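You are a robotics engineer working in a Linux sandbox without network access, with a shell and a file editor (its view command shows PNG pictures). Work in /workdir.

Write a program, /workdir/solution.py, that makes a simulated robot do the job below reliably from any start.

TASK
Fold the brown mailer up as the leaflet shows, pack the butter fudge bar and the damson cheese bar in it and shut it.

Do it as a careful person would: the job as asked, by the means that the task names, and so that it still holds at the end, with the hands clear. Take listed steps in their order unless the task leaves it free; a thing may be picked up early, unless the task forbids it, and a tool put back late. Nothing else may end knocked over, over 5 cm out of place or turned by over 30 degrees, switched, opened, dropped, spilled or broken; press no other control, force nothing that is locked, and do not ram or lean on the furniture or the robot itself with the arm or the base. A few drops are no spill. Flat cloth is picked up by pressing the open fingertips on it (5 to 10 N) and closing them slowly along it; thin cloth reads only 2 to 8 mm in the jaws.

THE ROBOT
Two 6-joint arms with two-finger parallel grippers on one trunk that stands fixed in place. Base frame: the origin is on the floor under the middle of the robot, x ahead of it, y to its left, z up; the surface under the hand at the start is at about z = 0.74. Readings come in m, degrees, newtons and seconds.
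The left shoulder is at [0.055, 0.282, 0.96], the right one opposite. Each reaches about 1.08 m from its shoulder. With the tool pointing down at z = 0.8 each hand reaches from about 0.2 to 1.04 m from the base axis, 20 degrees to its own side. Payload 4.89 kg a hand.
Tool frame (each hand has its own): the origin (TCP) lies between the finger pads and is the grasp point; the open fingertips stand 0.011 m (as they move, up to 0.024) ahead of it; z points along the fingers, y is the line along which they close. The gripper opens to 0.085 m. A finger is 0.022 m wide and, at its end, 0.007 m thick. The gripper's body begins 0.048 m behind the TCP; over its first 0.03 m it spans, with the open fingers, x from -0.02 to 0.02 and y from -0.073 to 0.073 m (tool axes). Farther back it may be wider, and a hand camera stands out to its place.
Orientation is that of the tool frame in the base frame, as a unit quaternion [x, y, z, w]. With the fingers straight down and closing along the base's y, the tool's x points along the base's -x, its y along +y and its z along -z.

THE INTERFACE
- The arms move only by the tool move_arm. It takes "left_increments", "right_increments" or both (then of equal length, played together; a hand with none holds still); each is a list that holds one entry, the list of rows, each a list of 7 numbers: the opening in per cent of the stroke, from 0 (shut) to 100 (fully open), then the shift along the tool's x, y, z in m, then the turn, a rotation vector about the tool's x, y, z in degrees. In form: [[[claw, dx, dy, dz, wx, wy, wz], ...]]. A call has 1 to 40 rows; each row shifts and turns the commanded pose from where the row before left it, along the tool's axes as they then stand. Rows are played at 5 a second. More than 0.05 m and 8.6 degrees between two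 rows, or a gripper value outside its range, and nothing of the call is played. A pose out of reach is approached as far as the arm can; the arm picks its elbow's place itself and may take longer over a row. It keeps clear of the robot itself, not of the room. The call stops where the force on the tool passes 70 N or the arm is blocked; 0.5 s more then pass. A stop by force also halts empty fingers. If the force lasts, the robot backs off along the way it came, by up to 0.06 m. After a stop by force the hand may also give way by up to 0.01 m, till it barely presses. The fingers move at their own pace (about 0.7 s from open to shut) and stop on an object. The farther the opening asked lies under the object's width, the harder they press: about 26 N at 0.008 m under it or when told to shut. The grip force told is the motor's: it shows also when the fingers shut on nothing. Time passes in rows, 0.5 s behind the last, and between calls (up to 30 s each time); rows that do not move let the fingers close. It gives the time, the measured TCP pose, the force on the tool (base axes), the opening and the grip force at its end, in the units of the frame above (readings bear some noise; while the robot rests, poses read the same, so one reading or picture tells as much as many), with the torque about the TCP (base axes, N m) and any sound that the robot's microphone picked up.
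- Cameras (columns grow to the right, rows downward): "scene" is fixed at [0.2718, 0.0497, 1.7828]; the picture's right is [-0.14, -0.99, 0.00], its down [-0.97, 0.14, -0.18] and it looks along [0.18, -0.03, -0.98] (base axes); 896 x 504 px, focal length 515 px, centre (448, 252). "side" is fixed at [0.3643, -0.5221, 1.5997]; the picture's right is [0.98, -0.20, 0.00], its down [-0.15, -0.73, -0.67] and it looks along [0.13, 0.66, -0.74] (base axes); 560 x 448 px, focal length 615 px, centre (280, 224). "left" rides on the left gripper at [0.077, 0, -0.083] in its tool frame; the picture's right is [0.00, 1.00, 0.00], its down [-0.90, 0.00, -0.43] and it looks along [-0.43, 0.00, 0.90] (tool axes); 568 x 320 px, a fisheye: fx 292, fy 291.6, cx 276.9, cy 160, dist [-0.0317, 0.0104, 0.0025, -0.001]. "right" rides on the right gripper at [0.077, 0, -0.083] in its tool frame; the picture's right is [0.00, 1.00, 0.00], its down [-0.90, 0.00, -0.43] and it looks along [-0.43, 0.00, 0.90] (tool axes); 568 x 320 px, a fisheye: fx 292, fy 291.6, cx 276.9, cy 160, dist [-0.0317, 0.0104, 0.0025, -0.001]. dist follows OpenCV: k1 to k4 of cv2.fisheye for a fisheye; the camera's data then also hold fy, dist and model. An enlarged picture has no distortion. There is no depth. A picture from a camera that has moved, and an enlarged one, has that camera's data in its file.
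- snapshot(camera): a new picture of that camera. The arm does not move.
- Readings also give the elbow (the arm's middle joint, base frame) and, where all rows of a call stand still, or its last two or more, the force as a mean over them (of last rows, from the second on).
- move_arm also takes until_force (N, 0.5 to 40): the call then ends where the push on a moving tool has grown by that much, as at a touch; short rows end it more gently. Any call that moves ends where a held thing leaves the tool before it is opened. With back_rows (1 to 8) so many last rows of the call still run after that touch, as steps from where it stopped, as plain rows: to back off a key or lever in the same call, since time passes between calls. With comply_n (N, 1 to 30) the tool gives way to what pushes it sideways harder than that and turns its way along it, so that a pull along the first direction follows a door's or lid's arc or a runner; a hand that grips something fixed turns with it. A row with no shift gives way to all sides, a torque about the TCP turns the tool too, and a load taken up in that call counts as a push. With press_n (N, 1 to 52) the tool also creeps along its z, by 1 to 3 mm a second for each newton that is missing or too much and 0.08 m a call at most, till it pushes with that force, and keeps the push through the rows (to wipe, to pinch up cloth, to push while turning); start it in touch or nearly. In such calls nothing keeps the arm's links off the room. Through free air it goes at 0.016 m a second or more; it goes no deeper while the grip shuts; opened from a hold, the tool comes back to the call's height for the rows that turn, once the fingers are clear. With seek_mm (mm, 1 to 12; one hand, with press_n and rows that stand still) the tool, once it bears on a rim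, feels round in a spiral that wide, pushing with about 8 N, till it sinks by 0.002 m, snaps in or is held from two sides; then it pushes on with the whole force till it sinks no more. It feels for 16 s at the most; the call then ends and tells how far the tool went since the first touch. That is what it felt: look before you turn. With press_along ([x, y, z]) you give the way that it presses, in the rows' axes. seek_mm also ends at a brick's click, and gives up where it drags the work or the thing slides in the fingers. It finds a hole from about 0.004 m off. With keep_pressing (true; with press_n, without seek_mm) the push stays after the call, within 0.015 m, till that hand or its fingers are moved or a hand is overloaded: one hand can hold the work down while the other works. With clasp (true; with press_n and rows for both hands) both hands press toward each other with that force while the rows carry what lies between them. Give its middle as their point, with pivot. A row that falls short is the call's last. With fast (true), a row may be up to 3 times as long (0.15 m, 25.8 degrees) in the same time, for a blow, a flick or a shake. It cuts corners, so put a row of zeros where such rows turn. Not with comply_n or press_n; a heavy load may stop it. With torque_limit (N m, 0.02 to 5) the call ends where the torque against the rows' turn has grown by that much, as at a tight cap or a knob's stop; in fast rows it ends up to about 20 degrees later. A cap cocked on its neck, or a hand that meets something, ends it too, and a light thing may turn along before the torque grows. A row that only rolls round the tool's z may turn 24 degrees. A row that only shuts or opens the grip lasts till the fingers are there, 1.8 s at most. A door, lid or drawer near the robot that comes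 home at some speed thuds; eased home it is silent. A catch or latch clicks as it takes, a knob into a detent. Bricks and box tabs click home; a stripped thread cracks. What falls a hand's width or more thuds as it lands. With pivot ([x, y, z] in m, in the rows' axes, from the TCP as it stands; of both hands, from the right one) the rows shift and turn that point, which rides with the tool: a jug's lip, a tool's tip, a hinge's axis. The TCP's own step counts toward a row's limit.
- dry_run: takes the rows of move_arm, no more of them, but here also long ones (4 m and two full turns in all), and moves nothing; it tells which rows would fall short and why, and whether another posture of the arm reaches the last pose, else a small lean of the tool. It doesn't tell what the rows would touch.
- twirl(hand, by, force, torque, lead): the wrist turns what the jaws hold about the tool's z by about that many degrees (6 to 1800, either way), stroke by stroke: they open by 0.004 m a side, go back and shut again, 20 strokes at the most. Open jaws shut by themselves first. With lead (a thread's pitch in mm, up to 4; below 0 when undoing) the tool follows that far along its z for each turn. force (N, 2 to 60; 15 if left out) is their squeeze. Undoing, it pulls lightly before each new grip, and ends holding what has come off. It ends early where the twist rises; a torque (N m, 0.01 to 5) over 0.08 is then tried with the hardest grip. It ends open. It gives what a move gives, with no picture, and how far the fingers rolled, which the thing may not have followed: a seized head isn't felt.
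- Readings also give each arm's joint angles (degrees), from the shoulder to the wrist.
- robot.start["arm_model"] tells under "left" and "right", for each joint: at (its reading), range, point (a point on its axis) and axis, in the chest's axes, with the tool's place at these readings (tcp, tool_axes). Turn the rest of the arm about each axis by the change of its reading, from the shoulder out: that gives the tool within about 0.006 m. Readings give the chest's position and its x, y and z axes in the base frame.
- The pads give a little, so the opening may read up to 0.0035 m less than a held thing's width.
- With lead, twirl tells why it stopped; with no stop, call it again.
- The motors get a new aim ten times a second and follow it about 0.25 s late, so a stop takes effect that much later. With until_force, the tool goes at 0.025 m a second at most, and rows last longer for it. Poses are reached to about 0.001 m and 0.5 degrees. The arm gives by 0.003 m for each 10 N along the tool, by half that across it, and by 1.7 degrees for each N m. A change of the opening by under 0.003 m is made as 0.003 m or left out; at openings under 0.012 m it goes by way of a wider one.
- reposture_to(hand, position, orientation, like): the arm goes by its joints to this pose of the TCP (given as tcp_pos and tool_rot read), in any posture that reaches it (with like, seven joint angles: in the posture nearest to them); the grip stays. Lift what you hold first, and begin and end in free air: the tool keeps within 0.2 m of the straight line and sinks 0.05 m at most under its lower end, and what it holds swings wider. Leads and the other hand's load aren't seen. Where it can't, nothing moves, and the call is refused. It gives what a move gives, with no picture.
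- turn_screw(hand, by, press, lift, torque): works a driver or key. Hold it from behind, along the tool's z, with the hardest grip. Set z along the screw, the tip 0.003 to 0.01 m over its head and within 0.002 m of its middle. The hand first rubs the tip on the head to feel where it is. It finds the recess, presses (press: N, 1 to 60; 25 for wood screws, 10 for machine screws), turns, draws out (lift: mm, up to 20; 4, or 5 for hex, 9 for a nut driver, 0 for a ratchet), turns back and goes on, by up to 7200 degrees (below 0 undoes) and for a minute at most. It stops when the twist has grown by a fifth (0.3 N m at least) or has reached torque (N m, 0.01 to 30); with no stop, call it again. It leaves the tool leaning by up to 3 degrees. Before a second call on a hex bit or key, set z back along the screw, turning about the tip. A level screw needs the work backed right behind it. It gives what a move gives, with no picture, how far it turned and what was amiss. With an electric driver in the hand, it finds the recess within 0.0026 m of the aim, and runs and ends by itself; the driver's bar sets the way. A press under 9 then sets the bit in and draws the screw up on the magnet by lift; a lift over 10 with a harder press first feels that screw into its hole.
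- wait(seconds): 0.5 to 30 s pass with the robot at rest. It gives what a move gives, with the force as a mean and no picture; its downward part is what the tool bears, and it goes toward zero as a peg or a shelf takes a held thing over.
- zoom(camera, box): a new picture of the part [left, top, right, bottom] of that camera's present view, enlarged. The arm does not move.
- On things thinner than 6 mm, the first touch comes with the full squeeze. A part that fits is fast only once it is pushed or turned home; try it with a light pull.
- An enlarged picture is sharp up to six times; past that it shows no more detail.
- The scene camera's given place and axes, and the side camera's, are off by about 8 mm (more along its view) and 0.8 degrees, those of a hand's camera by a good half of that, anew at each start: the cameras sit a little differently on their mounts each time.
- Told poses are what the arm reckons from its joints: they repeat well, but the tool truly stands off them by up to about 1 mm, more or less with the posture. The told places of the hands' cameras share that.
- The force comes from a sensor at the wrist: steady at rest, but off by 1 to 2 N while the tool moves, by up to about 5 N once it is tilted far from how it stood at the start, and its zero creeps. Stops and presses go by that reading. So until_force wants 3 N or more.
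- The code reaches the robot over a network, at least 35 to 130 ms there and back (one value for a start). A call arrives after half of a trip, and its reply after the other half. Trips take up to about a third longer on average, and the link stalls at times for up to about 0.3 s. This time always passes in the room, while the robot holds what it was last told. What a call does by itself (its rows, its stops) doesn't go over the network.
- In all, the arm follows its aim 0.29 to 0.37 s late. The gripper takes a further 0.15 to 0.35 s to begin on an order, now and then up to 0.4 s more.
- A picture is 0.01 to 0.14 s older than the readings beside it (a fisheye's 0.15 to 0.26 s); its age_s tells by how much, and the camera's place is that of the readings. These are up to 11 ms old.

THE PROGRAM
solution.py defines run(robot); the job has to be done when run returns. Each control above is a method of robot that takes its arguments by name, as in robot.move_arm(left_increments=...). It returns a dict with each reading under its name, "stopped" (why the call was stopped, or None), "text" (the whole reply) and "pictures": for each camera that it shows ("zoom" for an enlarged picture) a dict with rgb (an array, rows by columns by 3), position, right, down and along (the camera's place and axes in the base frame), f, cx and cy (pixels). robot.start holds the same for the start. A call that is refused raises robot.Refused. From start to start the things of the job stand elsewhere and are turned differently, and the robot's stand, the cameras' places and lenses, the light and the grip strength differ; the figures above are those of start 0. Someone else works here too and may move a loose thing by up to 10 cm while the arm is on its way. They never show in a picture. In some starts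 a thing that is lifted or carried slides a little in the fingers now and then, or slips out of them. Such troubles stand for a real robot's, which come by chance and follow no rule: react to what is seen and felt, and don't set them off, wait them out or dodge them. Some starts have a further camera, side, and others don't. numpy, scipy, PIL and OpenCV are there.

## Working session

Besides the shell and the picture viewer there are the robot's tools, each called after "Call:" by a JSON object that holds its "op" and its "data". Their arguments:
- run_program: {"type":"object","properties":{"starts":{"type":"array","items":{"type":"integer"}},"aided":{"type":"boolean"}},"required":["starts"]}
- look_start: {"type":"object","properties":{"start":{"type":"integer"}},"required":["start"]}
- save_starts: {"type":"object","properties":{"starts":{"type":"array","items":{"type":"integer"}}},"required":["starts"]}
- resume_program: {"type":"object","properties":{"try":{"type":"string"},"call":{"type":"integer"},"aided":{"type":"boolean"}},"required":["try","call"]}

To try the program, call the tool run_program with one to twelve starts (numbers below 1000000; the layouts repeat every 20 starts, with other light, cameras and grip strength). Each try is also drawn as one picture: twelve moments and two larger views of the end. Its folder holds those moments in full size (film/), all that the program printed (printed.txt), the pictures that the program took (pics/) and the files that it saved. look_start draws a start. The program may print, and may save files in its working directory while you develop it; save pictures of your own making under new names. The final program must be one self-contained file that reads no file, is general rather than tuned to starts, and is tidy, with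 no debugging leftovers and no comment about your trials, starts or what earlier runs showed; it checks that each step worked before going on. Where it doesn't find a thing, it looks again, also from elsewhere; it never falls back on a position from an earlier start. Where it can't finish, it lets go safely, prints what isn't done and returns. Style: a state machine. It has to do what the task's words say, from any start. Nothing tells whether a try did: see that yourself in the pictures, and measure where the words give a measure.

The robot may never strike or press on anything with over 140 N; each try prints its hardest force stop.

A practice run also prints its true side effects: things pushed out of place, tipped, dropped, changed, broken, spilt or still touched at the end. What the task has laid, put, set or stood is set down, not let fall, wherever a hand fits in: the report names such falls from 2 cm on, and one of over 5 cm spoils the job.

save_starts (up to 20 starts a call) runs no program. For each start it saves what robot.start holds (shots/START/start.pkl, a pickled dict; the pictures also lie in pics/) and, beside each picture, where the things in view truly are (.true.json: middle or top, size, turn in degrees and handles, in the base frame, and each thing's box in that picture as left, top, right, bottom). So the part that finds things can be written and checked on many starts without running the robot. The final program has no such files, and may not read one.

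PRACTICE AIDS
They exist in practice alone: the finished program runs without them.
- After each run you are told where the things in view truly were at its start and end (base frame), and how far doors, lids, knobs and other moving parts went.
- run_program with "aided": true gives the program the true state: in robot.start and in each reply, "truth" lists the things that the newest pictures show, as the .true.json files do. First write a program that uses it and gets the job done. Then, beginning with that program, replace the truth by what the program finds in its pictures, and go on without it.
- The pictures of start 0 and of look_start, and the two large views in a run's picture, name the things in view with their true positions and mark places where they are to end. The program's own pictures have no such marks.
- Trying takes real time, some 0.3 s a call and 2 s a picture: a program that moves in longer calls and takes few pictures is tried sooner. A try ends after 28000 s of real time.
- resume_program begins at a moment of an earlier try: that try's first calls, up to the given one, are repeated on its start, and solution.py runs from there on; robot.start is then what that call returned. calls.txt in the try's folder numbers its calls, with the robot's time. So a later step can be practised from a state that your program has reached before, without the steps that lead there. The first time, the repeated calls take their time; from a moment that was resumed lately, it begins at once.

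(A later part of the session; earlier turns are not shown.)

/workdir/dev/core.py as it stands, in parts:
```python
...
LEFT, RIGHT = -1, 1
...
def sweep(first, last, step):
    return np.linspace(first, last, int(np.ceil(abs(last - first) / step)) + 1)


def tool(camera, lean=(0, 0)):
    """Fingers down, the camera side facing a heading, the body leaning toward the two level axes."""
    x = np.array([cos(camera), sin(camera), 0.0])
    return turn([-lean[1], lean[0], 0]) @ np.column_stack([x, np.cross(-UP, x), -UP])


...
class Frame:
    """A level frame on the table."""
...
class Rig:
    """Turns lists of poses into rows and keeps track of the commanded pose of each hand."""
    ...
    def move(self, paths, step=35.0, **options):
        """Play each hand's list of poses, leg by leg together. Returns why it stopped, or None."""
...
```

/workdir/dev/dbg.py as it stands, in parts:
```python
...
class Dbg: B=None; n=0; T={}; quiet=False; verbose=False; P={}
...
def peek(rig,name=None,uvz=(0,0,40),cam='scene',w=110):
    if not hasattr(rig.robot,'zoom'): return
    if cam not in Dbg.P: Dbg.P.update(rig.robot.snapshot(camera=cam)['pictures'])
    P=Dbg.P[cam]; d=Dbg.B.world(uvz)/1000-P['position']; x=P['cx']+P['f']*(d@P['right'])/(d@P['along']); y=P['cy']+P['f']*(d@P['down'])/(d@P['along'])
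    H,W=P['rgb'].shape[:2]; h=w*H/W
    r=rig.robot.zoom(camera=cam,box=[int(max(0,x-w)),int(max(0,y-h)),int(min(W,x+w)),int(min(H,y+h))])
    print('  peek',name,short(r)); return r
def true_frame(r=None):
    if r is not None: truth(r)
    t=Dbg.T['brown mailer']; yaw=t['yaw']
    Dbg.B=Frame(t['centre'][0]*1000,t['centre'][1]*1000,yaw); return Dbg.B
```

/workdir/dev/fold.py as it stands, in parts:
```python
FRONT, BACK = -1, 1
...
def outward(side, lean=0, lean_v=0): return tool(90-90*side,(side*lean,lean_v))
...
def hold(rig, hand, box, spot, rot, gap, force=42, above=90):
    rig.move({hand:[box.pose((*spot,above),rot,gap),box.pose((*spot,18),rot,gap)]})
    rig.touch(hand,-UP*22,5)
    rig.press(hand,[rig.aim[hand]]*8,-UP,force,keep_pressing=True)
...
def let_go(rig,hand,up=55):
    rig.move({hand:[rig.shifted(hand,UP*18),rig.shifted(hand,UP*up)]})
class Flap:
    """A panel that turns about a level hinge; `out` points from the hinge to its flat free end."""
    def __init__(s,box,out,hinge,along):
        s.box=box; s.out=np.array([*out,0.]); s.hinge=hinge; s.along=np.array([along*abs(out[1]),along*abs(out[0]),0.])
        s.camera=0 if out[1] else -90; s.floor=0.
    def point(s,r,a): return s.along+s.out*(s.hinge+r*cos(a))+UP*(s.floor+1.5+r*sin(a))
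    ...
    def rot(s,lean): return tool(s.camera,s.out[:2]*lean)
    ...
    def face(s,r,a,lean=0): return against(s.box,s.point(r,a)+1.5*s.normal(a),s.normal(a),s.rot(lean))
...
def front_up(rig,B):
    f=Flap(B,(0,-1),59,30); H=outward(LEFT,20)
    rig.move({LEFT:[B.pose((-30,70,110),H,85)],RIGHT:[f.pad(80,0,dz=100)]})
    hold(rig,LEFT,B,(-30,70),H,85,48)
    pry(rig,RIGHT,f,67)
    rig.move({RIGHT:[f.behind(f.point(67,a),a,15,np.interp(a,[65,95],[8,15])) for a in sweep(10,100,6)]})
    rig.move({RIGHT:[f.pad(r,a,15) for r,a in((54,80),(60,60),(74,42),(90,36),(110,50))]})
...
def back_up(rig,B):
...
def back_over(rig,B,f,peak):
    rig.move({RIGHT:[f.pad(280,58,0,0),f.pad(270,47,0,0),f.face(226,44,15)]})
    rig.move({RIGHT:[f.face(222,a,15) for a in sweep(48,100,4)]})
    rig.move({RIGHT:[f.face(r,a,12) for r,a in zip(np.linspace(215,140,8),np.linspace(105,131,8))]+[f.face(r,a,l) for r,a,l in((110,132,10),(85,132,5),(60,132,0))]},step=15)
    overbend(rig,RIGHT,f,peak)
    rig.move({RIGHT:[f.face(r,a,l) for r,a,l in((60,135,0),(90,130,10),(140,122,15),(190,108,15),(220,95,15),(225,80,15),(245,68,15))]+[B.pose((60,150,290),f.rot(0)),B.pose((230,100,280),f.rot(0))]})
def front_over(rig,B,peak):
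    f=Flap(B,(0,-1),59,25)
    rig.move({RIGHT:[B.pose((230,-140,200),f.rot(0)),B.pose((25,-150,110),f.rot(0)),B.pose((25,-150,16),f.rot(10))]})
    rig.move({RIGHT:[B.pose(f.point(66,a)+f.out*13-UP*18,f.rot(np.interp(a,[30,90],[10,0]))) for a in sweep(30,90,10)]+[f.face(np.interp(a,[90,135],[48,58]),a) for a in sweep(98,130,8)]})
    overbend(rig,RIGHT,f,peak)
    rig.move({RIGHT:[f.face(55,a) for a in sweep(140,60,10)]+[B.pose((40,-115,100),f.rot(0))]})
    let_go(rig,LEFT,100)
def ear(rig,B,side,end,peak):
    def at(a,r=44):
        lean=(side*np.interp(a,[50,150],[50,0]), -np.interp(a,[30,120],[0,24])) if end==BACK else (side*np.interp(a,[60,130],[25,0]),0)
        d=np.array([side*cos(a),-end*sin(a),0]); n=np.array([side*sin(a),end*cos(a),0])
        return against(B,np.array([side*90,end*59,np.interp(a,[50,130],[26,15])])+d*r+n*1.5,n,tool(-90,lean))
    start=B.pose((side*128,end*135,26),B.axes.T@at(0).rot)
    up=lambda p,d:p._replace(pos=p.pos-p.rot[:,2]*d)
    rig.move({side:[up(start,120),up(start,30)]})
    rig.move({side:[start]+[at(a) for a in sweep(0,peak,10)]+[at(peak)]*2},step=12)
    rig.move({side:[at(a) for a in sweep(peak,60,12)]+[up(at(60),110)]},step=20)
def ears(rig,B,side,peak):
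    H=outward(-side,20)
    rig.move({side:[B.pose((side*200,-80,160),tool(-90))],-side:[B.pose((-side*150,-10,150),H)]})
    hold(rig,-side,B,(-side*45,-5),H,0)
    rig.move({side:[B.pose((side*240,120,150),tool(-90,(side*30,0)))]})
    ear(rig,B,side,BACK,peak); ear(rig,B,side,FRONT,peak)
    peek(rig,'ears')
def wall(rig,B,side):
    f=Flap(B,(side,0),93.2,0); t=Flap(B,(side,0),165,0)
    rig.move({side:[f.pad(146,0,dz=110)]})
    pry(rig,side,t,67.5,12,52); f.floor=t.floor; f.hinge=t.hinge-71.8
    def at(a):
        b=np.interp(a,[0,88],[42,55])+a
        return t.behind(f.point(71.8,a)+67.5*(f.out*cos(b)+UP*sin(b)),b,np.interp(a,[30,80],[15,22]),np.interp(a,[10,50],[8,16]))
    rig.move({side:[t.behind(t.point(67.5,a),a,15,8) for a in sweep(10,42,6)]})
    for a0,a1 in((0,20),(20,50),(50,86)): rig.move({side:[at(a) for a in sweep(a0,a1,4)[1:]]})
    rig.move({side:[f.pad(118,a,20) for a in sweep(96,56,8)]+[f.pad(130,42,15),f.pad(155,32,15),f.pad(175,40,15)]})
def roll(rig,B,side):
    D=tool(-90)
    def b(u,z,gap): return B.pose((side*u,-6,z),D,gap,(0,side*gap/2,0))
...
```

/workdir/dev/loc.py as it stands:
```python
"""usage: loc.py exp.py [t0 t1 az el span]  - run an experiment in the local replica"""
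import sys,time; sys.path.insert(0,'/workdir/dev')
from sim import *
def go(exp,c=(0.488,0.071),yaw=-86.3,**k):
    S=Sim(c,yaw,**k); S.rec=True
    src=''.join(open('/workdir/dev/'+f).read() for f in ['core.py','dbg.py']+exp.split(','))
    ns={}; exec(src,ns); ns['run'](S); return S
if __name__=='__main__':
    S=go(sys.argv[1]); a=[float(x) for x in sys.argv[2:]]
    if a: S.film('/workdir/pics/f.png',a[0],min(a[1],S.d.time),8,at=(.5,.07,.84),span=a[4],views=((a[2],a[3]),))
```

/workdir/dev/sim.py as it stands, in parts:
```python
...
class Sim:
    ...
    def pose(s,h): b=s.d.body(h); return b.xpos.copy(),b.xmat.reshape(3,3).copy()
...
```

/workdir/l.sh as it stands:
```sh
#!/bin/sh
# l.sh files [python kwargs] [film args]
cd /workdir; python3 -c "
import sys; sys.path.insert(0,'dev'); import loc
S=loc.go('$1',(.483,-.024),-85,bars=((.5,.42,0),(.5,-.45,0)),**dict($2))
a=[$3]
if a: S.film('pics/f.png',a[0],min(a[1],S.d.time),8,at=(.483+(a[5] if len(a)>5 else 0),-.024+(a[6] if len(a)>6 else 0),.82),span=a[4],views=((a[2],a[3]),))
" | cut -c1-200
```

```bash
cd /workdir && python3 - <<'E'
s=open('dev/fold.py').read()
s=s.replace("def __init__(s,box,out,hinge,along):","def __init__(s,box,out,hinge,along,hand=RIGHT):").replace("s.camera=0 if out[1] else -90","s.camera=90-90*hand if out[1] else -90")
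s=s.replace("""[B.pose((40,-115,100),f.rot(0))]})
    let_go(rig,LEFT,100)
""","""[B.pose((40,-115,100),f.rot(0))]})
""")
a=s.index("def ears("); b=s.index("def wall(")
s=s[:a]+'''def ears(rig,B,side,peak):
    rig.move({side:[B.pose((side*230,-80,150),tool(-90)),B.pose((side*240,120,150),tool(-90,(side*30,0)))]})
    ear(rig,B,side,BACK,peak); ear(rig,B,side,FRONT,peak)
    peek(rig,'ears')
def hold_panel(rig,B,hand):
    H=outward(hand,25)
    rig.move({hand:[B.pose((hand*210,-10,130),H,85)]})
    hold(rig,hand,B,(hand*190,0),H,85,above=70)
def hold_base(rig,B,hand):
    H=outward(hand,20)
    rig.move({hand:[B.pose((hand*160,-14,130),H),B.pose((hand*70,-14,110),H)]})
    hold(rig,hand,B,(hand*35,-14),H,0,36,above=60)
def square(rig,B,hand):
    f=Flap(B,(0,-1),59,hand*25,hand); k=Flap(B,(0,1),59,hand*25,hand)
    rig.move({hand:[B.pose((hand*200,-130,130),f.rot(0)),B.pose((hand*25,-125,100),f.rot(0)),f.face(58,50)]})
    rig.move({hand:[f.face(50,a) for a in sweep(60,92,6)]+[f.face(50,92)]*2+[f.face(50,a) for a in sweep(90,70,5)]},step=10)
    rig.move({hand:[B.pose((hand*25,-115,100),f.rot(0)),B.pose((hand*220,-100,200),f.rot(0)),B.pose((hand*220,190,215),k.rot(0)),k.face(222,56,10)]})
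    rig.move({hand:[k.face(222,a,10) for a in sweep(60,98,4)]+[k.face(222,a,10) for a in sweep(96,74,4)]+[k.face(265,72,10),B.pose((hand*230,100,280),f.rot(0))]})
'''+s[b:]
open('dev/fold.py','w').write(s)
E
cat > dev/e6.py <<'E'

def run(robot):
    rig=Rig(robot); B=Dbg.B=Frame(483,-24,-85); Dbg.P=robot.start['pictures']
    front_up(rig,B); f=back_up(rig,B); back_over(rig,B,f,159); front_over(rig,B,159)
    B=true_frame(peek(rig,'walls') or rig.reply)
    ears(rig,B,RIGHT,160); hold_panel(rig,B,RIGHT); let_go(rig,LEFT,110)
    ears(rig,B,LEFT,160); square(rig,B,LEFT)
    B=true_frame(peek(rig,'square') or rig.reply)
    let_go(rig,RIGHT,110); hold_base(rig,B,RIGHT)
    wall(rig,B,LEFT)
    peek(rig,'wall',(-90,0,40),'side')
    roll(rig,B,LEFT)
    peek(rig,'rolled',(-60,0,40),'side')
    peek(rig,'rolled',(-60,0,40))
E
./l.sh fold.py,e6.py stiff=1.3 "133,140,200,35,.3,-.03,-.07" | cut -c1-230 | tail -n +30
```

```text
103s [lF42] r(25,-14,32) e-0,-1,9 F-0.0,-1.2,20.0 | BW83 FW151 LBE-24 LFE-19 RBE-24 RFE-19 @-0,0,1 y0 
105s [lF42] r(25,-12,23) e-0,0,5 F-0.1,1.0,11.2 | BW83 FW159 LBE-24 LFE-55 RBE-24 RFE-55 @-0,0,1 y0 
108s [lF42] r(40,-115,100) | BW83 FW71 LBE-24 LFE-22 LOW-2 RBE-24 RFE-19 @-1,-2,3 y-0 front_wall|right_backb=16
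112s [lF42] r(240,119,151) | BW83 FW71 LBE-24 LFE-22 LOW-2 RBE-24 RFE-19 @0,0,3 y0 
114s [lF42] r(151,135,47) | BW83 FW71 LBE-24 LFE-22 LOW-2 RBE-24 RFE-19 @0,0,3 y0 
120s [lF42] r(60,27,21) e9,-4,6 F22.1,-9.7,13.3 | BW149 FW83 LBE-36 LFE-20 LOW2 L-2 RBE-31 RFE-18 RLW-90 TF-2 @-16,-29,5 y-9 t2 right_back_ear|right_pada=30 right_lid_wing|right_stalk=41 right_cam|rig
124s [lF42] r(199,13,102) | BW84 FW83 LBE-24 LFE-20 RBE-7 RFE-18 RLW-34 TF-2 @-15,-31,2 y-9 right_cyl|right_lid_wing=12 right_cam|right_lid_wing=23 right_lid_wing|right_palm=1 right_ca|right_lid_wing=
126s [lF42] r(141,-135,53) | BW84 FW83 LBE-24 LFE-20 RBE-7 RFE-18 RLW-34 TF-2 @-15,-31,2 y-9 
132s [lF42] r(64,-30,24) e12,0,9 F29.8,0.1,20.6 | BW90 FW90 LBE-25 LFE-20 LOW6 RBE-7 RFE-18 RLW-36 TF-2 @-17,-26,12 y-8 t6 right_box|right_lid_wing=4 lid|right_box=31
136s [lF42] r(170,-28,125) | BW82 FW87 LBE-25 LFE-20 RBE-7 RFE-18 RLW-36 TF-2 @-16,-23,2 y-7 lid|right_box=31 right_box|right_lid_wing=1
139s [lF42] r(210,-10,131) o85 | BW82 FW87 LBE-25 LFE-20 RBE-7 RFE-18 RLW-37 TF-2 @-16,-23,2 y-7 
150s l(-241,120,150) [rF42] | BW79 FW87 LBE-25 LFE-20 RBE-7 RFE-18 RLW-37 TF-2 @-16,-23,2 y-7 right_padb|table=12
152s l(-151,135,46) [rF42] | BW79 FW87 LBE-25 LFE-20 RBE-7 RFE-18 RLW-37 TF-2 @-16,-23,2 y-7 right_padb|table=12
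158s l(-54,31,16) e-1,-0,1 F-2.7,-0.2,0.2 [rF42] | BW74 FW85 LBE136 LFE-20 LLW100 RBE-9 RFE-19 RLW-37 TF-2 @26,-26,2 y-9 right_padb|table=16 left_cb|left_lid_wing=27 left_back_ear|left_backb=31 left_b
162s l(-200,13,101) [rF42] | BW74 FW85 LBE82 LFE-20 LLW80 RBE-9 RFE-19 RLW-37 TF-2 @25,-26,1 y-9 right_padb|table=12 left_box|left_lid_wing=0 left_back_ear|left_backb=5 left_back_ear|left_fb=1 left_ba
164s l(-141,-135,54) [rF42] | BW74 FW85 LBE82 LFE-20 LLW80 RBE-9 RFE-19 RLW-37 TF-2 @25,-26,1 y-9 right_padb|table=12
170s l(-54,-30,17) e-1,0,2 F-1.5,1.0,1.6 [rF42] | BW75 FW89 LBE82 LFE134 LLW101 RBE-9 RFE-19 RLW-37 TF-2 @25,-26,1 y-10 right_padb|table=11 left_backb|left_front_ear=4 left_front_ear|left_mb=2 left_fb
174s l(-171,-28,124) [rF42] | BW71 FW87 LBE82 LFE73 LLW81 RBE-9 RFE-19 RLW-37 TF-2 @25,-26,1 y-10 right_padb|table=12 left_fb|left_front_ear=2 left_box|left_lid_wing=1 left_backb|left_front_ear=0
179s l(-25,-108,37) [rF42] | BW71 FW87 LBE82 LFE73 LLW81 RBE-9 RFE-19 RLW-37 TF-2 @25,-26,2 y-10 right_padb|table=12
183s l(-25,-91,44) [rF42] | BW70 FW88 LBE82 LFE73 LLW80 RBE-9 RFE-19 RLW-37 TF-2 @26,-11,2 y-14 right_padb|table=12 front_wall|left_backa=4
188s l(-26,196,178) e-2,-0,1 [rF42] | BW70 FW88 LBE82 LFE73 LLW80 RBE-9 RFE-19 RLW-37 TF-2 @26,-11,1 y-14 right_padb|table=11
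194s l(-232,100,280) [rF42] | BW70 FW88 LBE82 LFE73 LLW80 RBE-9 RFE-19 RLW-37 TF-2 @26,-11,1 y-14 right_padb|table=11
198s r(70,-14,110) | BW70 FW87 LBE82 LFE73 LLW80 RBE-9 RFE-19 RLW-37 TF-2 @-0,0,1 y-0 
206s l(-219,0,112) o40 [rF36] | BW70 FW85 LBE82 LFE73 LLW80 RBE-9 RFE-19 RLW-37 TF-2 @-0,-0,1 y-0 
211s l(-212,0,3) e-5,0,1 F-11.8,0.1,1.4 o41 [rF36] | BW70 FW85 LBE82 LFE73 LLW80 RBE-9 RFE-19 RLW-37 TF-2 @0,-0,1 y-0 left_pada|table=2
   edge 231.4 floor 0.3 zero 0.0
213s l(-207,0,29) e-5,0,1 F-11.9,0.1,2.2 o41 [rF36] | BW70 FW85 LBE82 LFE73 LIW9 LLW80 LOW2 LWT10 RBE-9 RFE-19 RLW-37 TF-2 @1,-0,1 y-0 
215s l(-187,0,55) e-4,0,2 F-8.7,0.1,6.1 o40 [rF36] | BW70 FW85 LBE82 LFE73 LIW35 LLW80 LWT15 RBE-9 RFE-19 RLW-37 TF-2 @1,-0,1 y-0 
216s l(-214,0,9) o40 [rF36] | BW70 FW85 LBE82 LFE73 LIW9 LLW80 RBE-9 RFE-19 RLW-37 TF-2 @1,-0,1 y-0 
219s l(-195,-0,44) e-2,-0,1 F-5.3,-0.0,1.6 o40 [rF36] | BW70 FW85 LBE82 LFE73 LIW29 LLW80 LWT11 RBE-9 RFE-19 RLW-37 TF-2 @1,-0,1 y-0 
220s l(-168,-0,83) F-3.0,-0.1,0.2 o40 [rF36] | BW70 FW85 LBE82 LFE73 LIW34 LLW80 LOW18 LWT15 RBE-9 RFE-19 RLW-37 TF-2 @1,-0,1 y-0 
223s l(-112,-0,115) F-2.4,-0.1,1.9 o40 [rF36] | BW70 FW79 LBE82 LFE75 LIW46 LLW80 LOW43 LWT16 RBE-9 RFE-19 RLW-37 TF-2 @1,-0,1 y-0 
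225s l(-39,0,116) F-0.4,0.2,3.0 o40 [rF36] | BW69 FW75 LBE86 LFE87 LIW51 LLW77 LOW80 LWT13 RBE-9 RFE-19 RLW-37 TF-2 @1,-0,1 y-0 
228s l(-208,0,118) o40 [rF36] | BW67 FW75 LBE82 LFE73 LIW21 LLW74 LOW37 RBE-9 RFE-19 RLW-37 TF-2 @1,-0,1 y-0 
232s l(-106,-6,110) F-0.9,-0.0,1.2 o62 [rF36] | BW67 FW75 LBE89 LFE89 LIW33 LLW74 LOW89 LWT7 RBE-9 RFE-19 RLW-37 TF-2 @1,-0,1 y-0 left_cb|left_inner_wall=1 left_fb|left_inner_wall=0 left_backb|left_in
234s l(-75,-6,71) F-1.0,-0.1,3.1 o62 [rF36] | BW67 FW74 LBE97 LFE99 LIW80 LLW74 LOW92 LWT14 RBE-9 RFE-19 RLW-37 TF-2 @1,-0,1 y-0 left_backb|left_inner_wall=1
236s l(-78,-6,31) e3,-0,6 F7.5,-0.2,15.3 o31 [rF36] | BW67 FW75 LBE90 LFE90 LIW125 LLW74 LOW90 LWT24 RBE-9 RFE-19 RLW-37 TF-2 @1,-0,1 y-0 
237s l(-82,-6,29) e3,0,4 F6.3,-0.0,11.1 o24 [rF36] | BW68 FW76 LBE90 LFE89 LIW128 LLW74 LOW90 LWT31 RBE-9 RFE-19 RLW-37 TF-2 @0,-0,1 y-0 
238s l(-85,-6,27) e2,0,3 F5.5,0.1,8.1 o19 [rF36] | BW68 FW77 LBE90 LFE89 LIW129 LLW74 LOW90 LWT36 RBE-9 RFE-19 RLW-37 TF-2 @0,-0,1 y0 
240s l(-87,-6,27) e2,0,3 F5.0,0.2,6.4 o16 [rF36] | BW68 FW78 LBE90 LFE89 LIW130 LLW74 LOW90 LWT40 RBE-9 RFE-19 RLW-37 TF-2 @0,-0,1 y0 
241s l(-90,-6,25) F-1.9,-0.1,2.1 o11 [rF36] | BW70 FW80 LBE90 LFE90 LIW106 LLW72 LOW89 LWT72 L-2 RBE-9 RFE-19 RLW-37 TF-2 @-0,-0,1 y0 left_box|left_lid_wing=1
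243s l(-90,-6,110) o30 [rF36] | BW73 FW82 LBE89 LFE89 LIW88 LLW70 LOW88 LWT68 RBE-9 RFE-19 RLW-37 TF-2 @-0,-0,1 y0 left_box|left_lid_wing=3
```

View /workdir/pics/f.png

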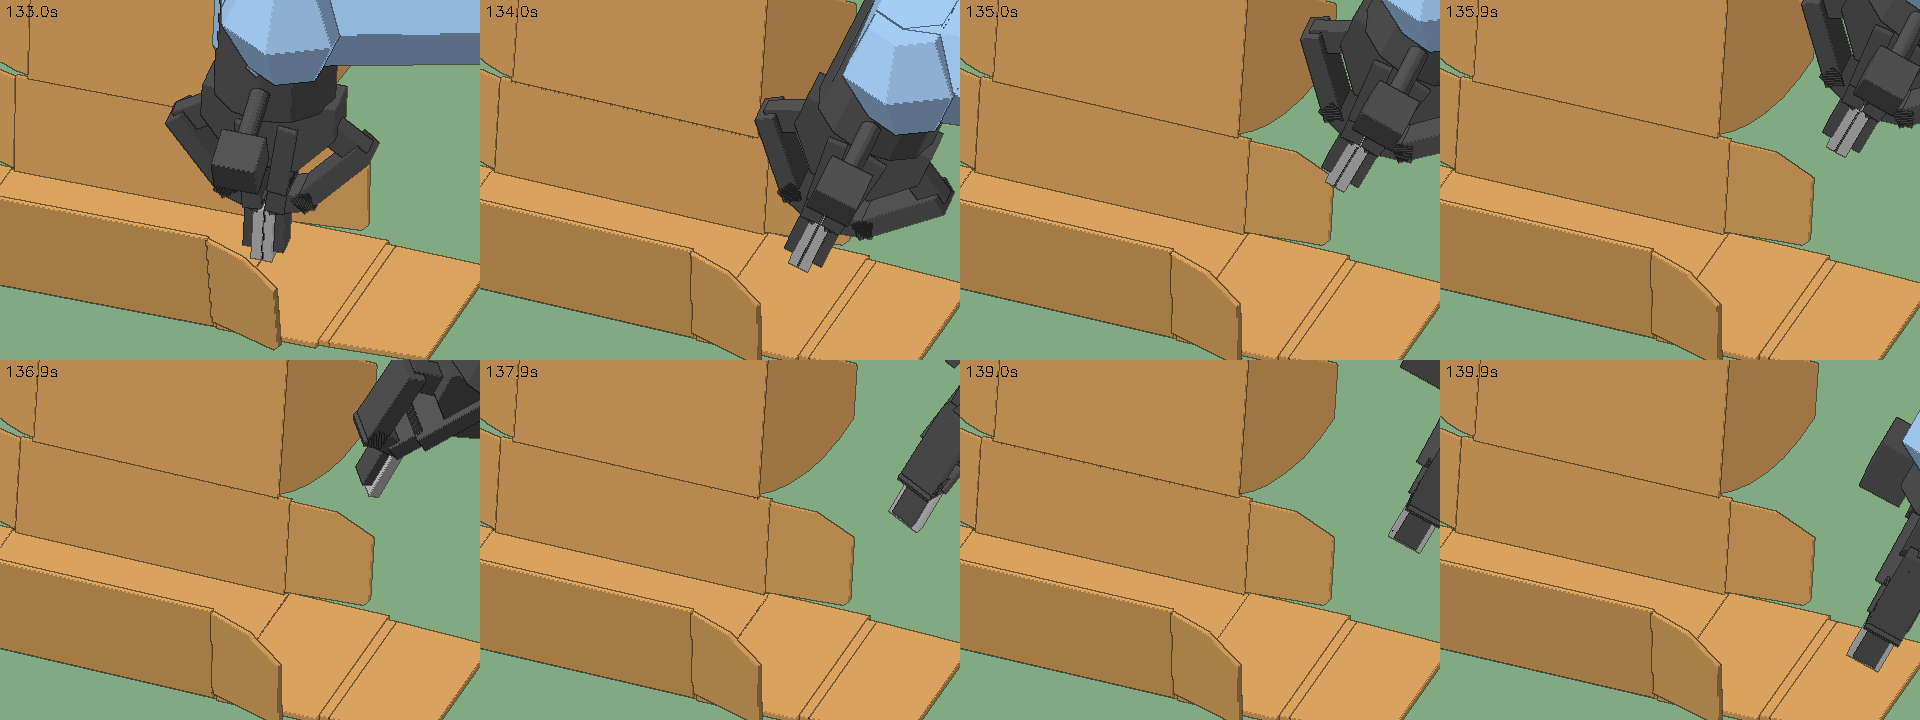

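```bash
cd /workdir && cat > dev/tr.py <<'E'
import sys; sys.path.insert(0,'/workdir/dev')
import loc, sim, numpy as np
def trace(files,t0,t1,names,**k):
    old=sim.Sim.run
    def run(s,T,tg=None):
        old(s,T,tg)
        if t0<=s.d.time<=t1:
            print(f'    t{s.d.time:.1f}',' '.join(f"{n}={np.degrees(s.d.qpos[s.qa[s.names.index(n)]]):.0f}" for n in names),' '.join(f'{a}={b:.0f}' for a,b in s.hits.items() if 'inner_wall|left' not in a and 'left_inner_wall|' not in a)); s.hits={}
        if s.d.time>t1: raise SystemExit
    sim.Sim.run=run
    loc.go(files,(.483,-.024),-85,bars=((.5,.42,0),(.5,-.45,0)),**k)
trace(sys.argv[1],float(sys.argv[2]),float(sys.argv[3]),sys.argv[4].split(','),stiff=1.3)
E
python3 dev/tr.py fold.py,e6.py 104.5 118.5 "front wall,right front ear,back wall,right back ear" | grep "^    t" | cut -c1-200 | awk 'NR<16 || NR>40'
```

```text
    t104.6 front wall=159 right front ear=-55 back wall=83 right back ear=-24 front_wall|right_padb=10
    t104.7 front wall=159 right front ear=-55 back wall=83 right back ear=-24 front_wall|right_padb=5
    t104.9 front wall=151 right front ear=-43 back wall=83 right back ear=-24 front_wall|right_padb=5
    t105.1 front wall=137 right front ear=-24 back wall=83 right back ear=-24 
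    t105.3 front wall=126 right front ear=-24 back wall=83 right back ear=-24 front_wall|right_backb=1
    t105.5 front wall=116 right front ear=-24 back wall=83 right back ear=-24 front_wall|right_backb=4
    t105.7 front wall=106 right front ear=-24 back wall=83 right back ear=-24 front_wall|right_backb=6
    t105.9 front wall=97 right front ear=-24 back wall=83 right back ear=-24 front_wall|right_backb=11
    t106.1 front wall=87 right front ear=-24 back wall=83 right back ear=-24 front_wall|right_backb=8
    t106.3 front wall=77 right front ear=-24 back wall=83 right back ear=-24 front_wall|right_backb=11
    t106.5 front wall=73 right front ear=-20 back wall=83 right back ear=-24 front_wall|right_backb=16
    t106.7 front wall=68 right front ear=-19 back wall=83 right back ear=-24 
    t106.9 front wall=71 right front ear=-19 back wall=83 right back ear=-24 
    t107.2 front wall=71 right front ear=-19 back wall=83 right back ear=-24 
    t107.5 front wall=71 right front ear=-19 back wall=83 right back ear=-24 
    t112.7 front wall=71 right front ear=-19 back wall=83 right back ear=-24 
    t112.9 front wall=71 right front ear=-19 back wall=83 right back ear=-24 
    t113.2 front wall=71 right front ear=-19 back wall=83 right back ear=-24 
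    t113.5 front wall=71 right front ear=-19 back wall=83 right back ear=-24 
    t113.6 front wall=71 right front ear=-19 back wall=83 right back ear=-24 
    t113.8 front wall=71 right front ear=-19 back wall=83 right back ear=-24 
    t114.0 front wall=71 right front ear=-19 back wall=83 right back ear=-24 
    t114.2 front wall=71 right front ear=-19 back wall=83 right back ear=-24 
    t114.4 front wall=71 right front ear=-19 back wall=83 right back ear=-24 
    t114.6 front wall=71 right front ear=-19 back wall=83 right back ear=-24 
    t114.8 front wall=71 right front ear=-19 back wall=83 right back ear=-24 
    t115.0 front wall=71 right front ear=-19 back wall=83 right back ear=-24 
    t115.2 front wall=71 right front ear=-19 back wall=83 right back ear=-14 
    t115.4 front wall=71 right front ear=-19 back wall=84 right back ear=-4 
    t115.6 front wall=72 right front ear=-18 back wall=86 right back ear=4 right_back_ear|right_pada=2
    t115.8 front wall=72 right front ear=-18 back wall=92 right back ear=9 right_back_ear|right_pada=2
    t116.0 front wall=72 right front ear=-18 back wall=98 right back ear=15 right_back_ear|right_pada=2
    t116.2 front wall=73 right front ear=-18 back wall=106 right back ear=19 right_back_ear|right_pada=2
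    t116.4 front wall=75 right front ear=-18 back wall=111 right back ear=22 right_back_ear|right_pada=6 right_back_ear|right_padb=5
    t116.6 front wall=79 right front ear=-18 back wall=116 right back ear=24 right_back_ear|right_pada=9 right_back_ear|right_padb=8
    t116.8 front wall=83 right front ear=-18 back wall=121 right back ear=25 right_back_ear|right_pada=14 right_back_ear|right_padb=9
    t117.0 front wall=83 right front ear=-18 back wall=122 right back ear=25 right_back_ear|right_pada=26
    t117.2 front wall=83 right front ear=-18 back wall=121 right back ear=25 right_back_ear|right_pada=30
    t117.4 front wall=83 right front ear=-18 back wall=112 right back ear=22 right_back_ear|right_pada=26
    t117.6 front wall=83 right front ear=-18 back wall=114 right back ear=20 right_back_ear|right_pada=18
    t117.8 front wall=83 right front ear=-18 back wall=126 right back ear=0 right_lid_wing|right_stalk=6 right_back_ear|right_padb=3
    t118.0 front wall=83 right front ear=-18 back wall=127 right back ear=-2 back_wall|right_pada=9 right_lid_wing|right_stalk=14 right_back_ear|right_padb=1
    t118.2 front wall=83 right front ear=-18 back wall=130 right back ear=-4 back_wall|right_pada=12 right_lid_wing|right_stalk=41
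    t118.4 front wall=83 right front ear=-18 back wall=146 right back ear=-14 right_cam|right_lid_wing=7
```

```bash
cd /workdir && python3 - <<'E'
s=open('dev/fold.py').read()
s=s.replace("np.interp(a,[50,130],[26,15])","np.interp(a,[50,130],[13,11])").replace("B.pose((side*128,end*135,26)","B.pose((side*128,end*135,13)")
s=s.replace("rig.move({RIGHT:[f.face(55,a) for a in sweep(140,60,10)]+","rig.move({RIGHT:[f.face(np.interp(a,[110,150],[42,50]),a) for a in sweep(150,70,8)]+")
s=s.replace("[f.face(np.interp(a,[90,135],[48,58]),a) for a in sweep(98,130,8)]","[f.face(np.interp(a,[110,135],[44,52]),a) for a in sweep(98,130,8)]")
s=s.replace("f.face(58,50)]})","f.face(50,45)]})").replace("[f.face(50,a) for a in sweep(60,92,6)]+[f.face(50,92)]*2+[f.face(50,a) for a in sweep(90,70,5)]","[f.face(45,a) for a in sweep(55,92,6)]+[f.face(45,92)]*2+[f.face(45,a) for a in sweep(90,70,5)]")
open('dev/fold.py','w').write(s)
E
./l.sh fold.py,e6.py stiff=1.3 | cut -c1-230 | tail -n +29
```

```text
101s [lF42] r(25,-34,46) F0.1,-2.8,0.6 | BW83 FW129 LBE-24 RBE-24 @-0,-1,2 y0 front_wall|right_backb=4
103s [lF42] r(25,-14,32) e-0,-0,9 F-0.0,-1.0,20.0 | BW83 FW151 LBE-24 LFE-20 RBE-24 RFE-20 @-0,-0,1 y0 
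105s [lF42] r(25,-12,23) e-0,0,5 F-0.0,1.0,11.1 | BW83 FW159 LBE-24 LFE-55 RBE-24 RFE-55 @-0,-0,1 y0 
108s [lF42] r(40,-115,100) | BW83 FW87 LBE-24 LFE-24 RBE-24 RFE-24 @-0,-0,2 y0 front_wall|right_backb=1
112s [lF42] r(240,119,151) | BW83 FW87 LBE-24 LFE-24 RBE-24 RFE-24 @0,-0,2 y0 
114s [lF42] r(151,135,34) | BW83 FW87 LBE-24 LFE-24 RBE-24 RFE-24 @0,-0,2 y0 
120s [lF42] r(53,31,12) | BW79 FW87 LBE-24 LFE-24 RBE158 RFE-24 @-0,-1,2 y-0 right_back_ear|right_backa=2
124s [lF42] r(199,13,90) | BW79 FW87 LBE-24 LFE-24 RBE87 RFE-24 @-0,-1,2 y-0 right_back_ear|right_backa=1
127s [lF42] r(141,-135,40) | BW79 FW87 LBE-24 LFE-24 RBE87 RFE-24 @-0,-1,2 y-0 
133s [lF42] r(54,-30,12) | BW79 FW78 LBE-24 LFE-24 RBE87 RFE157 @-0,0,2 y-0 right_fa|right_front_ear=3 right_backa|right_front_ear=2 right_ca|right_front_ear=4
137s [lF42] r(170,-28,113) | BW79 FW68 LBE-24 LFE-20 LOW-2 RBE87 RFE66 @-0,-1,2 y-0 t1 right_fa|right_front_ear=3 right_ca|right_front_ear=4
139s [lF42] r(210,-10,131) o85 | BW79 FW68 LBE-24 LFE-20 LOW-2 RBE87 RFE66 @-0,-1,2 y-0 t1 
151s l(-241,120,150) [rF42] | BW79 FW68 LBE-24 LFE-20 RBE87 RFE66 @-0,-1,2 y-0 t1 
153s l(-151,135,33) [rF42] | BW79 FW68 LBE-24 LFE-19 RBE87 RFE66 @-0,-1,2 y-0 t1 
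159s l(-53,31,12) [rF42] | BW74 FW71 LBE157 LFE-19 RBE87 RFE66 @-0,-1,2 y-0 left_back_ear|left_backb=2
163s l(-200,13,89) [rF42] | BW73 FW71 LBE87 LFE-19 RBE87 RFE66 @-0,-1,2 y-0 left_back_ear|left_backb=1
165s l(-141,-135,41) [rF42] | BW73 FW71 LBE87 LFE-19 RBE87 RFE66 @-0,-1,2 y-0 
171s l(-54,-30,12) [rF42] | BW73 FW78 LBE87 LFE157 RBE87 RFE66 @-0,-1,2 y-0 left_fb|left_front_ear=5 left_backb|left_front_ear=4 left_cb|left_front_ear=7
175s l(-171,-28,113) [rF42] | BW73 FW61 LBE87 LFE69 RBE87 RFE66 @-0,-1,2 y-0 left_backb|left_front_ear=2 left_fb|left_front_ear=2 left_cb|left_front_ear=3
180s l(-25,-105,28) [rF42] | BW73 FW63 LBE87 LFE69 RBE87 RFE66 @-0,-1,2 y-0 
184s l(-25,-89,40) [rF42] | BW73 FW88 LBE87 LFE69 RBE87 RFE66 @-0,-1,2 y-0 front_wall|left_backa=3
189s l(-26,196,178) e-2,-0,1 [rF42] | BW73 FW88 LBE87 LFE69 RBE87 RFE66 @-0,-1,2 y-0 
195s l(-232,100,280) e-2,-0,-0 [rF42] | BW86 FW88 LBE87 LFE69 RBE87 RFE66 @-0,-1,2 y-0 left_backb|tuck_flap=1
198s r(70,-14,110) | BW86 FW88 LBE87 LFE69 RBE87 RFE66 @-0,-0,1 y0 
207s l(-219,0,112) o40 [rF36] | BW86 FW85 LBE87 LFE69 RBE87 RFE66 @0,-0,1 y0 front_wall|right_ca=0
212s l(-211,0,3) e-5,0,1 F-11.8,0.1,1.4 o41 [rF36] | BW86 FW85 LBE87 LFE69 RBE87 RFE66 @0,-0,1 y-0 left_pada|table=2
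   edge 231.2 floor 0.4 zero 0.0
214s l(-207,0,29) e-5,0,1 F-11.7,0.1,2.1 o41 [rF36] | BW86 FW85 LBE87 LFE69 LIW10 LOW2 LWT10 RBE87 RFE66 @1,-0,1 y-0 
216s l(-186,0,54) e-3,0,1 F-6.6,0.1,3.6 o40 [rF36] | BW86 FW85 LBE87 LFE69 LIW16 LWT35 RBE87 RFE66 @1,-0,1 y-0 
217s l(-214,0,9) o40 [rF36] | BW86 FW85 LBE87 LFE69 LWT8 RBE87 RFE66 @1,-0,1 y-0 
220s l(-195,0,44) e-3,0,1 F-6.4,0.0,2.3 o40 [rF36] | BW86 FW85 LBE87 LFE69 LIW10 LWT29 RBE87 RFE66 @1,-0,1 y-0 
221s l(-168,-0,82) F-2.8,-0.1,0.1 o40 [rF36] | BW86 FW85 LBE87 LFE69 LIW13 LOW16 LWT37 RBE87 RFE66 @1,-0,1 y-0 
224s l(-112,-0,115) F-2.2,-0.1,1.3 o40 [rF36] | BW85 FW79 LBE87 LFE73 LIW13 LOW41 LWT49 RBE87 RFE66 @1,-0,1 y-0 
226s l(-39,0,116) F-0.5,0.1,2.6 o40 [rF36] | BW85 FW77 LBE88 LFE86 LIW11 LOW77 LWT54 RBE87 RFE66 @1,-0,1 y-0 
229s l(-208,0,118) o40 [rF36] | BW82 FW77 LBE87 LFE86 LOW35 LWT23 RBE87 RFE66 @1,-0,1 y-0 
233s l(-106,-6,110) F-0.8,-0.1,1.0 o62 [rF36] | BW80 FW77 LBE89 LFE88 LIW6 LOW86 LWT37 RBE87 RFE66 @1,-0,1 y-0 left_cb|left_inner_wall=0 left_fb|left_inner_wall=0 left_backb|left_inner_wall=1
235s l(-75,-6,72) e-0,-0,2 F-0.8,-0.1,4.7 o62 [rF36] | BW80 FW78 LBE100 LFE103 LIW22 LOW92 LWT67 RBE87 RFE66 @1,-0,1 y-0 left_backb|left_inner_wall=1
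237s l(-80,-6,27) e1,0,2 F2.8,-0.0,4.8 o29 [rF36] | BW80 FW79 LBE89 LFE90 LIW105 LOW89 LWT52 RBE87 RFE66 @1,-0,1 y-0 
238s l(-83,-6,25) e2,0,1 F3.8,0.0,1.7 o22 [rF36] | BW81 FW80 LBE90 LFE90 LIW113 LOW89 LWT52 RBE87 RFE66 @1,-0,1 y-0 
239s l(-86,-6,24) e2,0,-0 F4.1,0.0,-0.5 o17 [rF36] | BW81 FW81 LBE90 LFE90 LIW117 LOW89 LWT53 RBE87 RFE66 @1,-0,1 y-0 
241s l(-87,-6,24) e2,-0,-0 F4.2,-0.0,-1.0 o14 [rF36] | BW82 FW81 LBE90 LFE90 LIW119 LOW90 LWT55 RBE87 RFE66 @1,-0,1 y-0 
242s l(-90,-6,23) o10 [rF36] | BW85 FW84 LBE90 LFE90 LIW91 LOW89 LWT89 RBE87 RFE66 @1,-0,1 y0 
244s l(-90,-6,110) o30 [rF36] | BW85 FW85 LBE90 LFE90 LIW90 LOW89 LWT89 RBE87 RFE66 @1,-0,1 y-0 front_wall|right_ca=3
```

```bash
cd /workdir && python3 - <<'E'
s=open('dev/fold.py').read()
s=s.replace("(side*np.interp(a,[60,130],[25,0]),0)","(side*np.interp(a,[125,160],[32,18]),np.interp(a,[110,150],[0,8]))").replace("def at(a,r=44):","def at(a,r=44 if end==BACK else 40):")
open('dev/fold.py','w').write(s)
E
./l.sh fold.py,e6.py stiff=1.3 | cut -c1-230 | tail -n +38
```

```text
133s [lF42] r(57,-32,12) | BW79 FW82 LBE-24 LFE-24 RBE87 RFE157 @-0,0,2 y0 right_fa|right_front_ear=4 right_backa|right_front_ear=2
137s [lF42] r(179,-31,107) | BW79 FW82 LBE-24 LFE-24 RBE87 RFE87 @-0,0,2 y0 
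139s [lF42] r(210,-10,131) o85 | BW79 FW82 LBE-24 LFE-24 RBE87 RFE87 @-0,0,2 y0 
151s l(-241,120,150) [rF42] | BW79 FW82 LBE-24 LFE-24 RBE87 RFE87 @-0,0,2 y0 
153s l(-151,135,33) [rF42] | BW79 FW82 LBE-24 LFE-24 RBE87 RFE87 @-0,0,2 y0 
159s l(-53,31,12) [rF42] | BW74 FW82 LBE156 LFE-24 RBE87 RFE87 @-0,-1,2 y0 left_back_ear|left_backb=1
163s l(-200,13,89) [rF42] | BW73 FW82 LBE86 LFE-24 RBE87 RFE87 @-0,-0,2 y0 left_back_ear|left_backb=1
165s l(-144,-135,39) [rF42] | BW73 FW82 LBE86 LFE-24 RBE87 RFE87 @-0,-0,2 y0 
171s l(-57,-32,12) [rF42] | BW73 FW77 LBE86 LFE156 RBE87 RFE87 @-0,0,2 y-0 left_backb|left_front_ear=3
175s l(-179,-30,106) [rF42] | BW73 FW75 LBE86 LFE86 RBE87 RFE87 @0,0,2 y0 left_backb|left_front_ear=0
180s l(-25,-105,28) [rF42] | BW73 FW75 LBE86 LFE86 RBE87 RFE87 @0,0,2 y0 
184s l(-25,-89,40) [rF42] | BW73 FW88 LBE86 LFE86 RBE87 RFE87 @0,0,2 y0 front_wall|left_backa=1
189s l(-26,196,178) e-2,-0,1 [rF42] | BW73 FW88 LBE86 LFE86 RBE87 RFE87 @0,0,2 y0 
195s l(-232,100,280) e-2,-0,-0 [rF42] | BW86 FW88 LBE86 LFE86 RBE87 RFE87 @-0,0,2 y0 left_backb|tuck_flap=0
198s r(70,-14,110) | BW86 FW88 LBE86 LFE86 RBE87 RFE87 @-0,0,1 y-0 
207s l(-219,0,112) o40 [rF36] | BW86 FW85 LBE86 LFE86 RBE87 RFE87 @0,-0,1 y0 front_wall|right_ca=0
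212s l(-211,0,3) e-5,0,1 F-11.8,0.1,1.4 o41 [rF36] | BW86 FW85 LBE86 LFE86 RBE87 RFE87 @0,-0,1 y-0 front_wall|right_ca=0 left_pada|table=2
   edge 231.2 floor 0.3 zero 0.0
214s l(-207,0,29) e-5,0,1 F-11.9,0.1,2.2 o41 [rF36] | BW86 FW85 LBE86 LFE86 LIW9 LOW2 LWT10 RBE87 RFE87 @1,-0,1 y-0 
216s l(-187,0,55) e-4,0,2 F-8.7,0.1,6.1 o40 [rF36] | BW86 FW85 LBE86 LFE86 LIW35 LWT15 RBE87 RFE87 @1,-0,1 y-0 
217s l(-214,0,9) o40 [rF36] | BW86 FW85 LBE86 LFE86 LIW9 RBE87 RFE87 @1,-0,1 y-0 
220s l(-195,-0,44) e-2,0,1 F-5.3,0.0,1.6 o40 [rF36] | BW86 FW85 LBE86 LFE86 LIW29 LWT11 RBE87 RFE87 @1,-0,1 y-0 
221s l(-168,-0,83) F-2.9,-0.1,0.2 o40 [rF36] | BW86 FW85 LBE86 LFE86 LIW34 LOW18 LWT15 RBE87 RFE87 @1,-0,1 y-0 
224s l(-112,-0,115) F-2.4,0.0,2.0 o40 [rF36] | BW85 FW85 LBE86 LFE86 LIW46 LOW43 LWT16 RBE87 RFE87 @1,-0,1 y-0 
226s l(-39,0,116) F-0.4,0.1,2.8 o40 [rF36] | BW85 FW84 LBE88 LFE88 LIW50 LOW81 LWT13 RBE87 RFE87 @1,0,1 y-0 
229s l(-208,0,118) o40 [rF36] | BW82 FW84 LBE86 LFE86 LIW21 LOW37 RBE87 RFE87 @1,-0,1 y-0 
233s l(-106,-6,110) F-0.8,-0.1,1.3 o62 [rF36] | BW80 FW84 LBE90 LFE90 LIW32 LOW90 LWT6 RBE87 RFE87 @1,0,1 y-0 left_cb|left_inner_wall=1 left_fb|left_inner_wall=0 left_backb|left_inner_wall=1
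235s l(-75,-6,71) F-0.6,-0.2,2.8 o62 [rF36] | BW80 FW84 LBE90 LFE90 LIW83 LOW90 LWT14 RBE87 RFE87 @1,0,1 y-0 left_backb|left_inner_wall=2
237s l(-79,-6,26) e2,-0,1 F4.9,0.1,2.7 o29 [rF36] | BW80 FW84 LBE90 LFE90 LIW132 LOW90 LWT23 RBE87 RFE87 @1,-0,1 y-0 
238s l(-83,-6,24) e2,-0,-0 F5.5,-0.2,-0.6 o22 [rF36] | BW81 FW84 LBE90 LFE90 LIW130 LOW90 LWT33 RBE87 RFE87 @1,-0,1 y-0 
239s l(-85,-6,23) e2,-0,-1 F5.2,-0.1,-2.3 o17 [rF36] | BW81 FW84 LBE90 LFE90 LIW129 LOW90 LWT40 RBE87 RFE87 @1,-0,1 y-0 
241s l(-87,-6,23) e2,-0,-1 F5.0,-0.1,-2.7 o14 [rF36] | BW82 FW84 LBE90 LFE90 LIW128 LOW90 LWT45 RBE87 RFE87 @1,-0,1 y-0 
242s l(-90,-6,22) F-0.9,-0.1,-3.4 o10 [rF36] | BW85 FW85 LBE90 LFE90 LIW91 LOW89 LWT89 RBE87 RFE87 @0,-0,1 y0 front_wall|right_ca=2
244s l(-90,-6,110) o30 [rF36] | BW85 FW85 LBE90 LFE90 LIW90 LOW89 LWT90 RBE87 RFE87 @0,-0,1 y0 front_wall|right_ca=4
```

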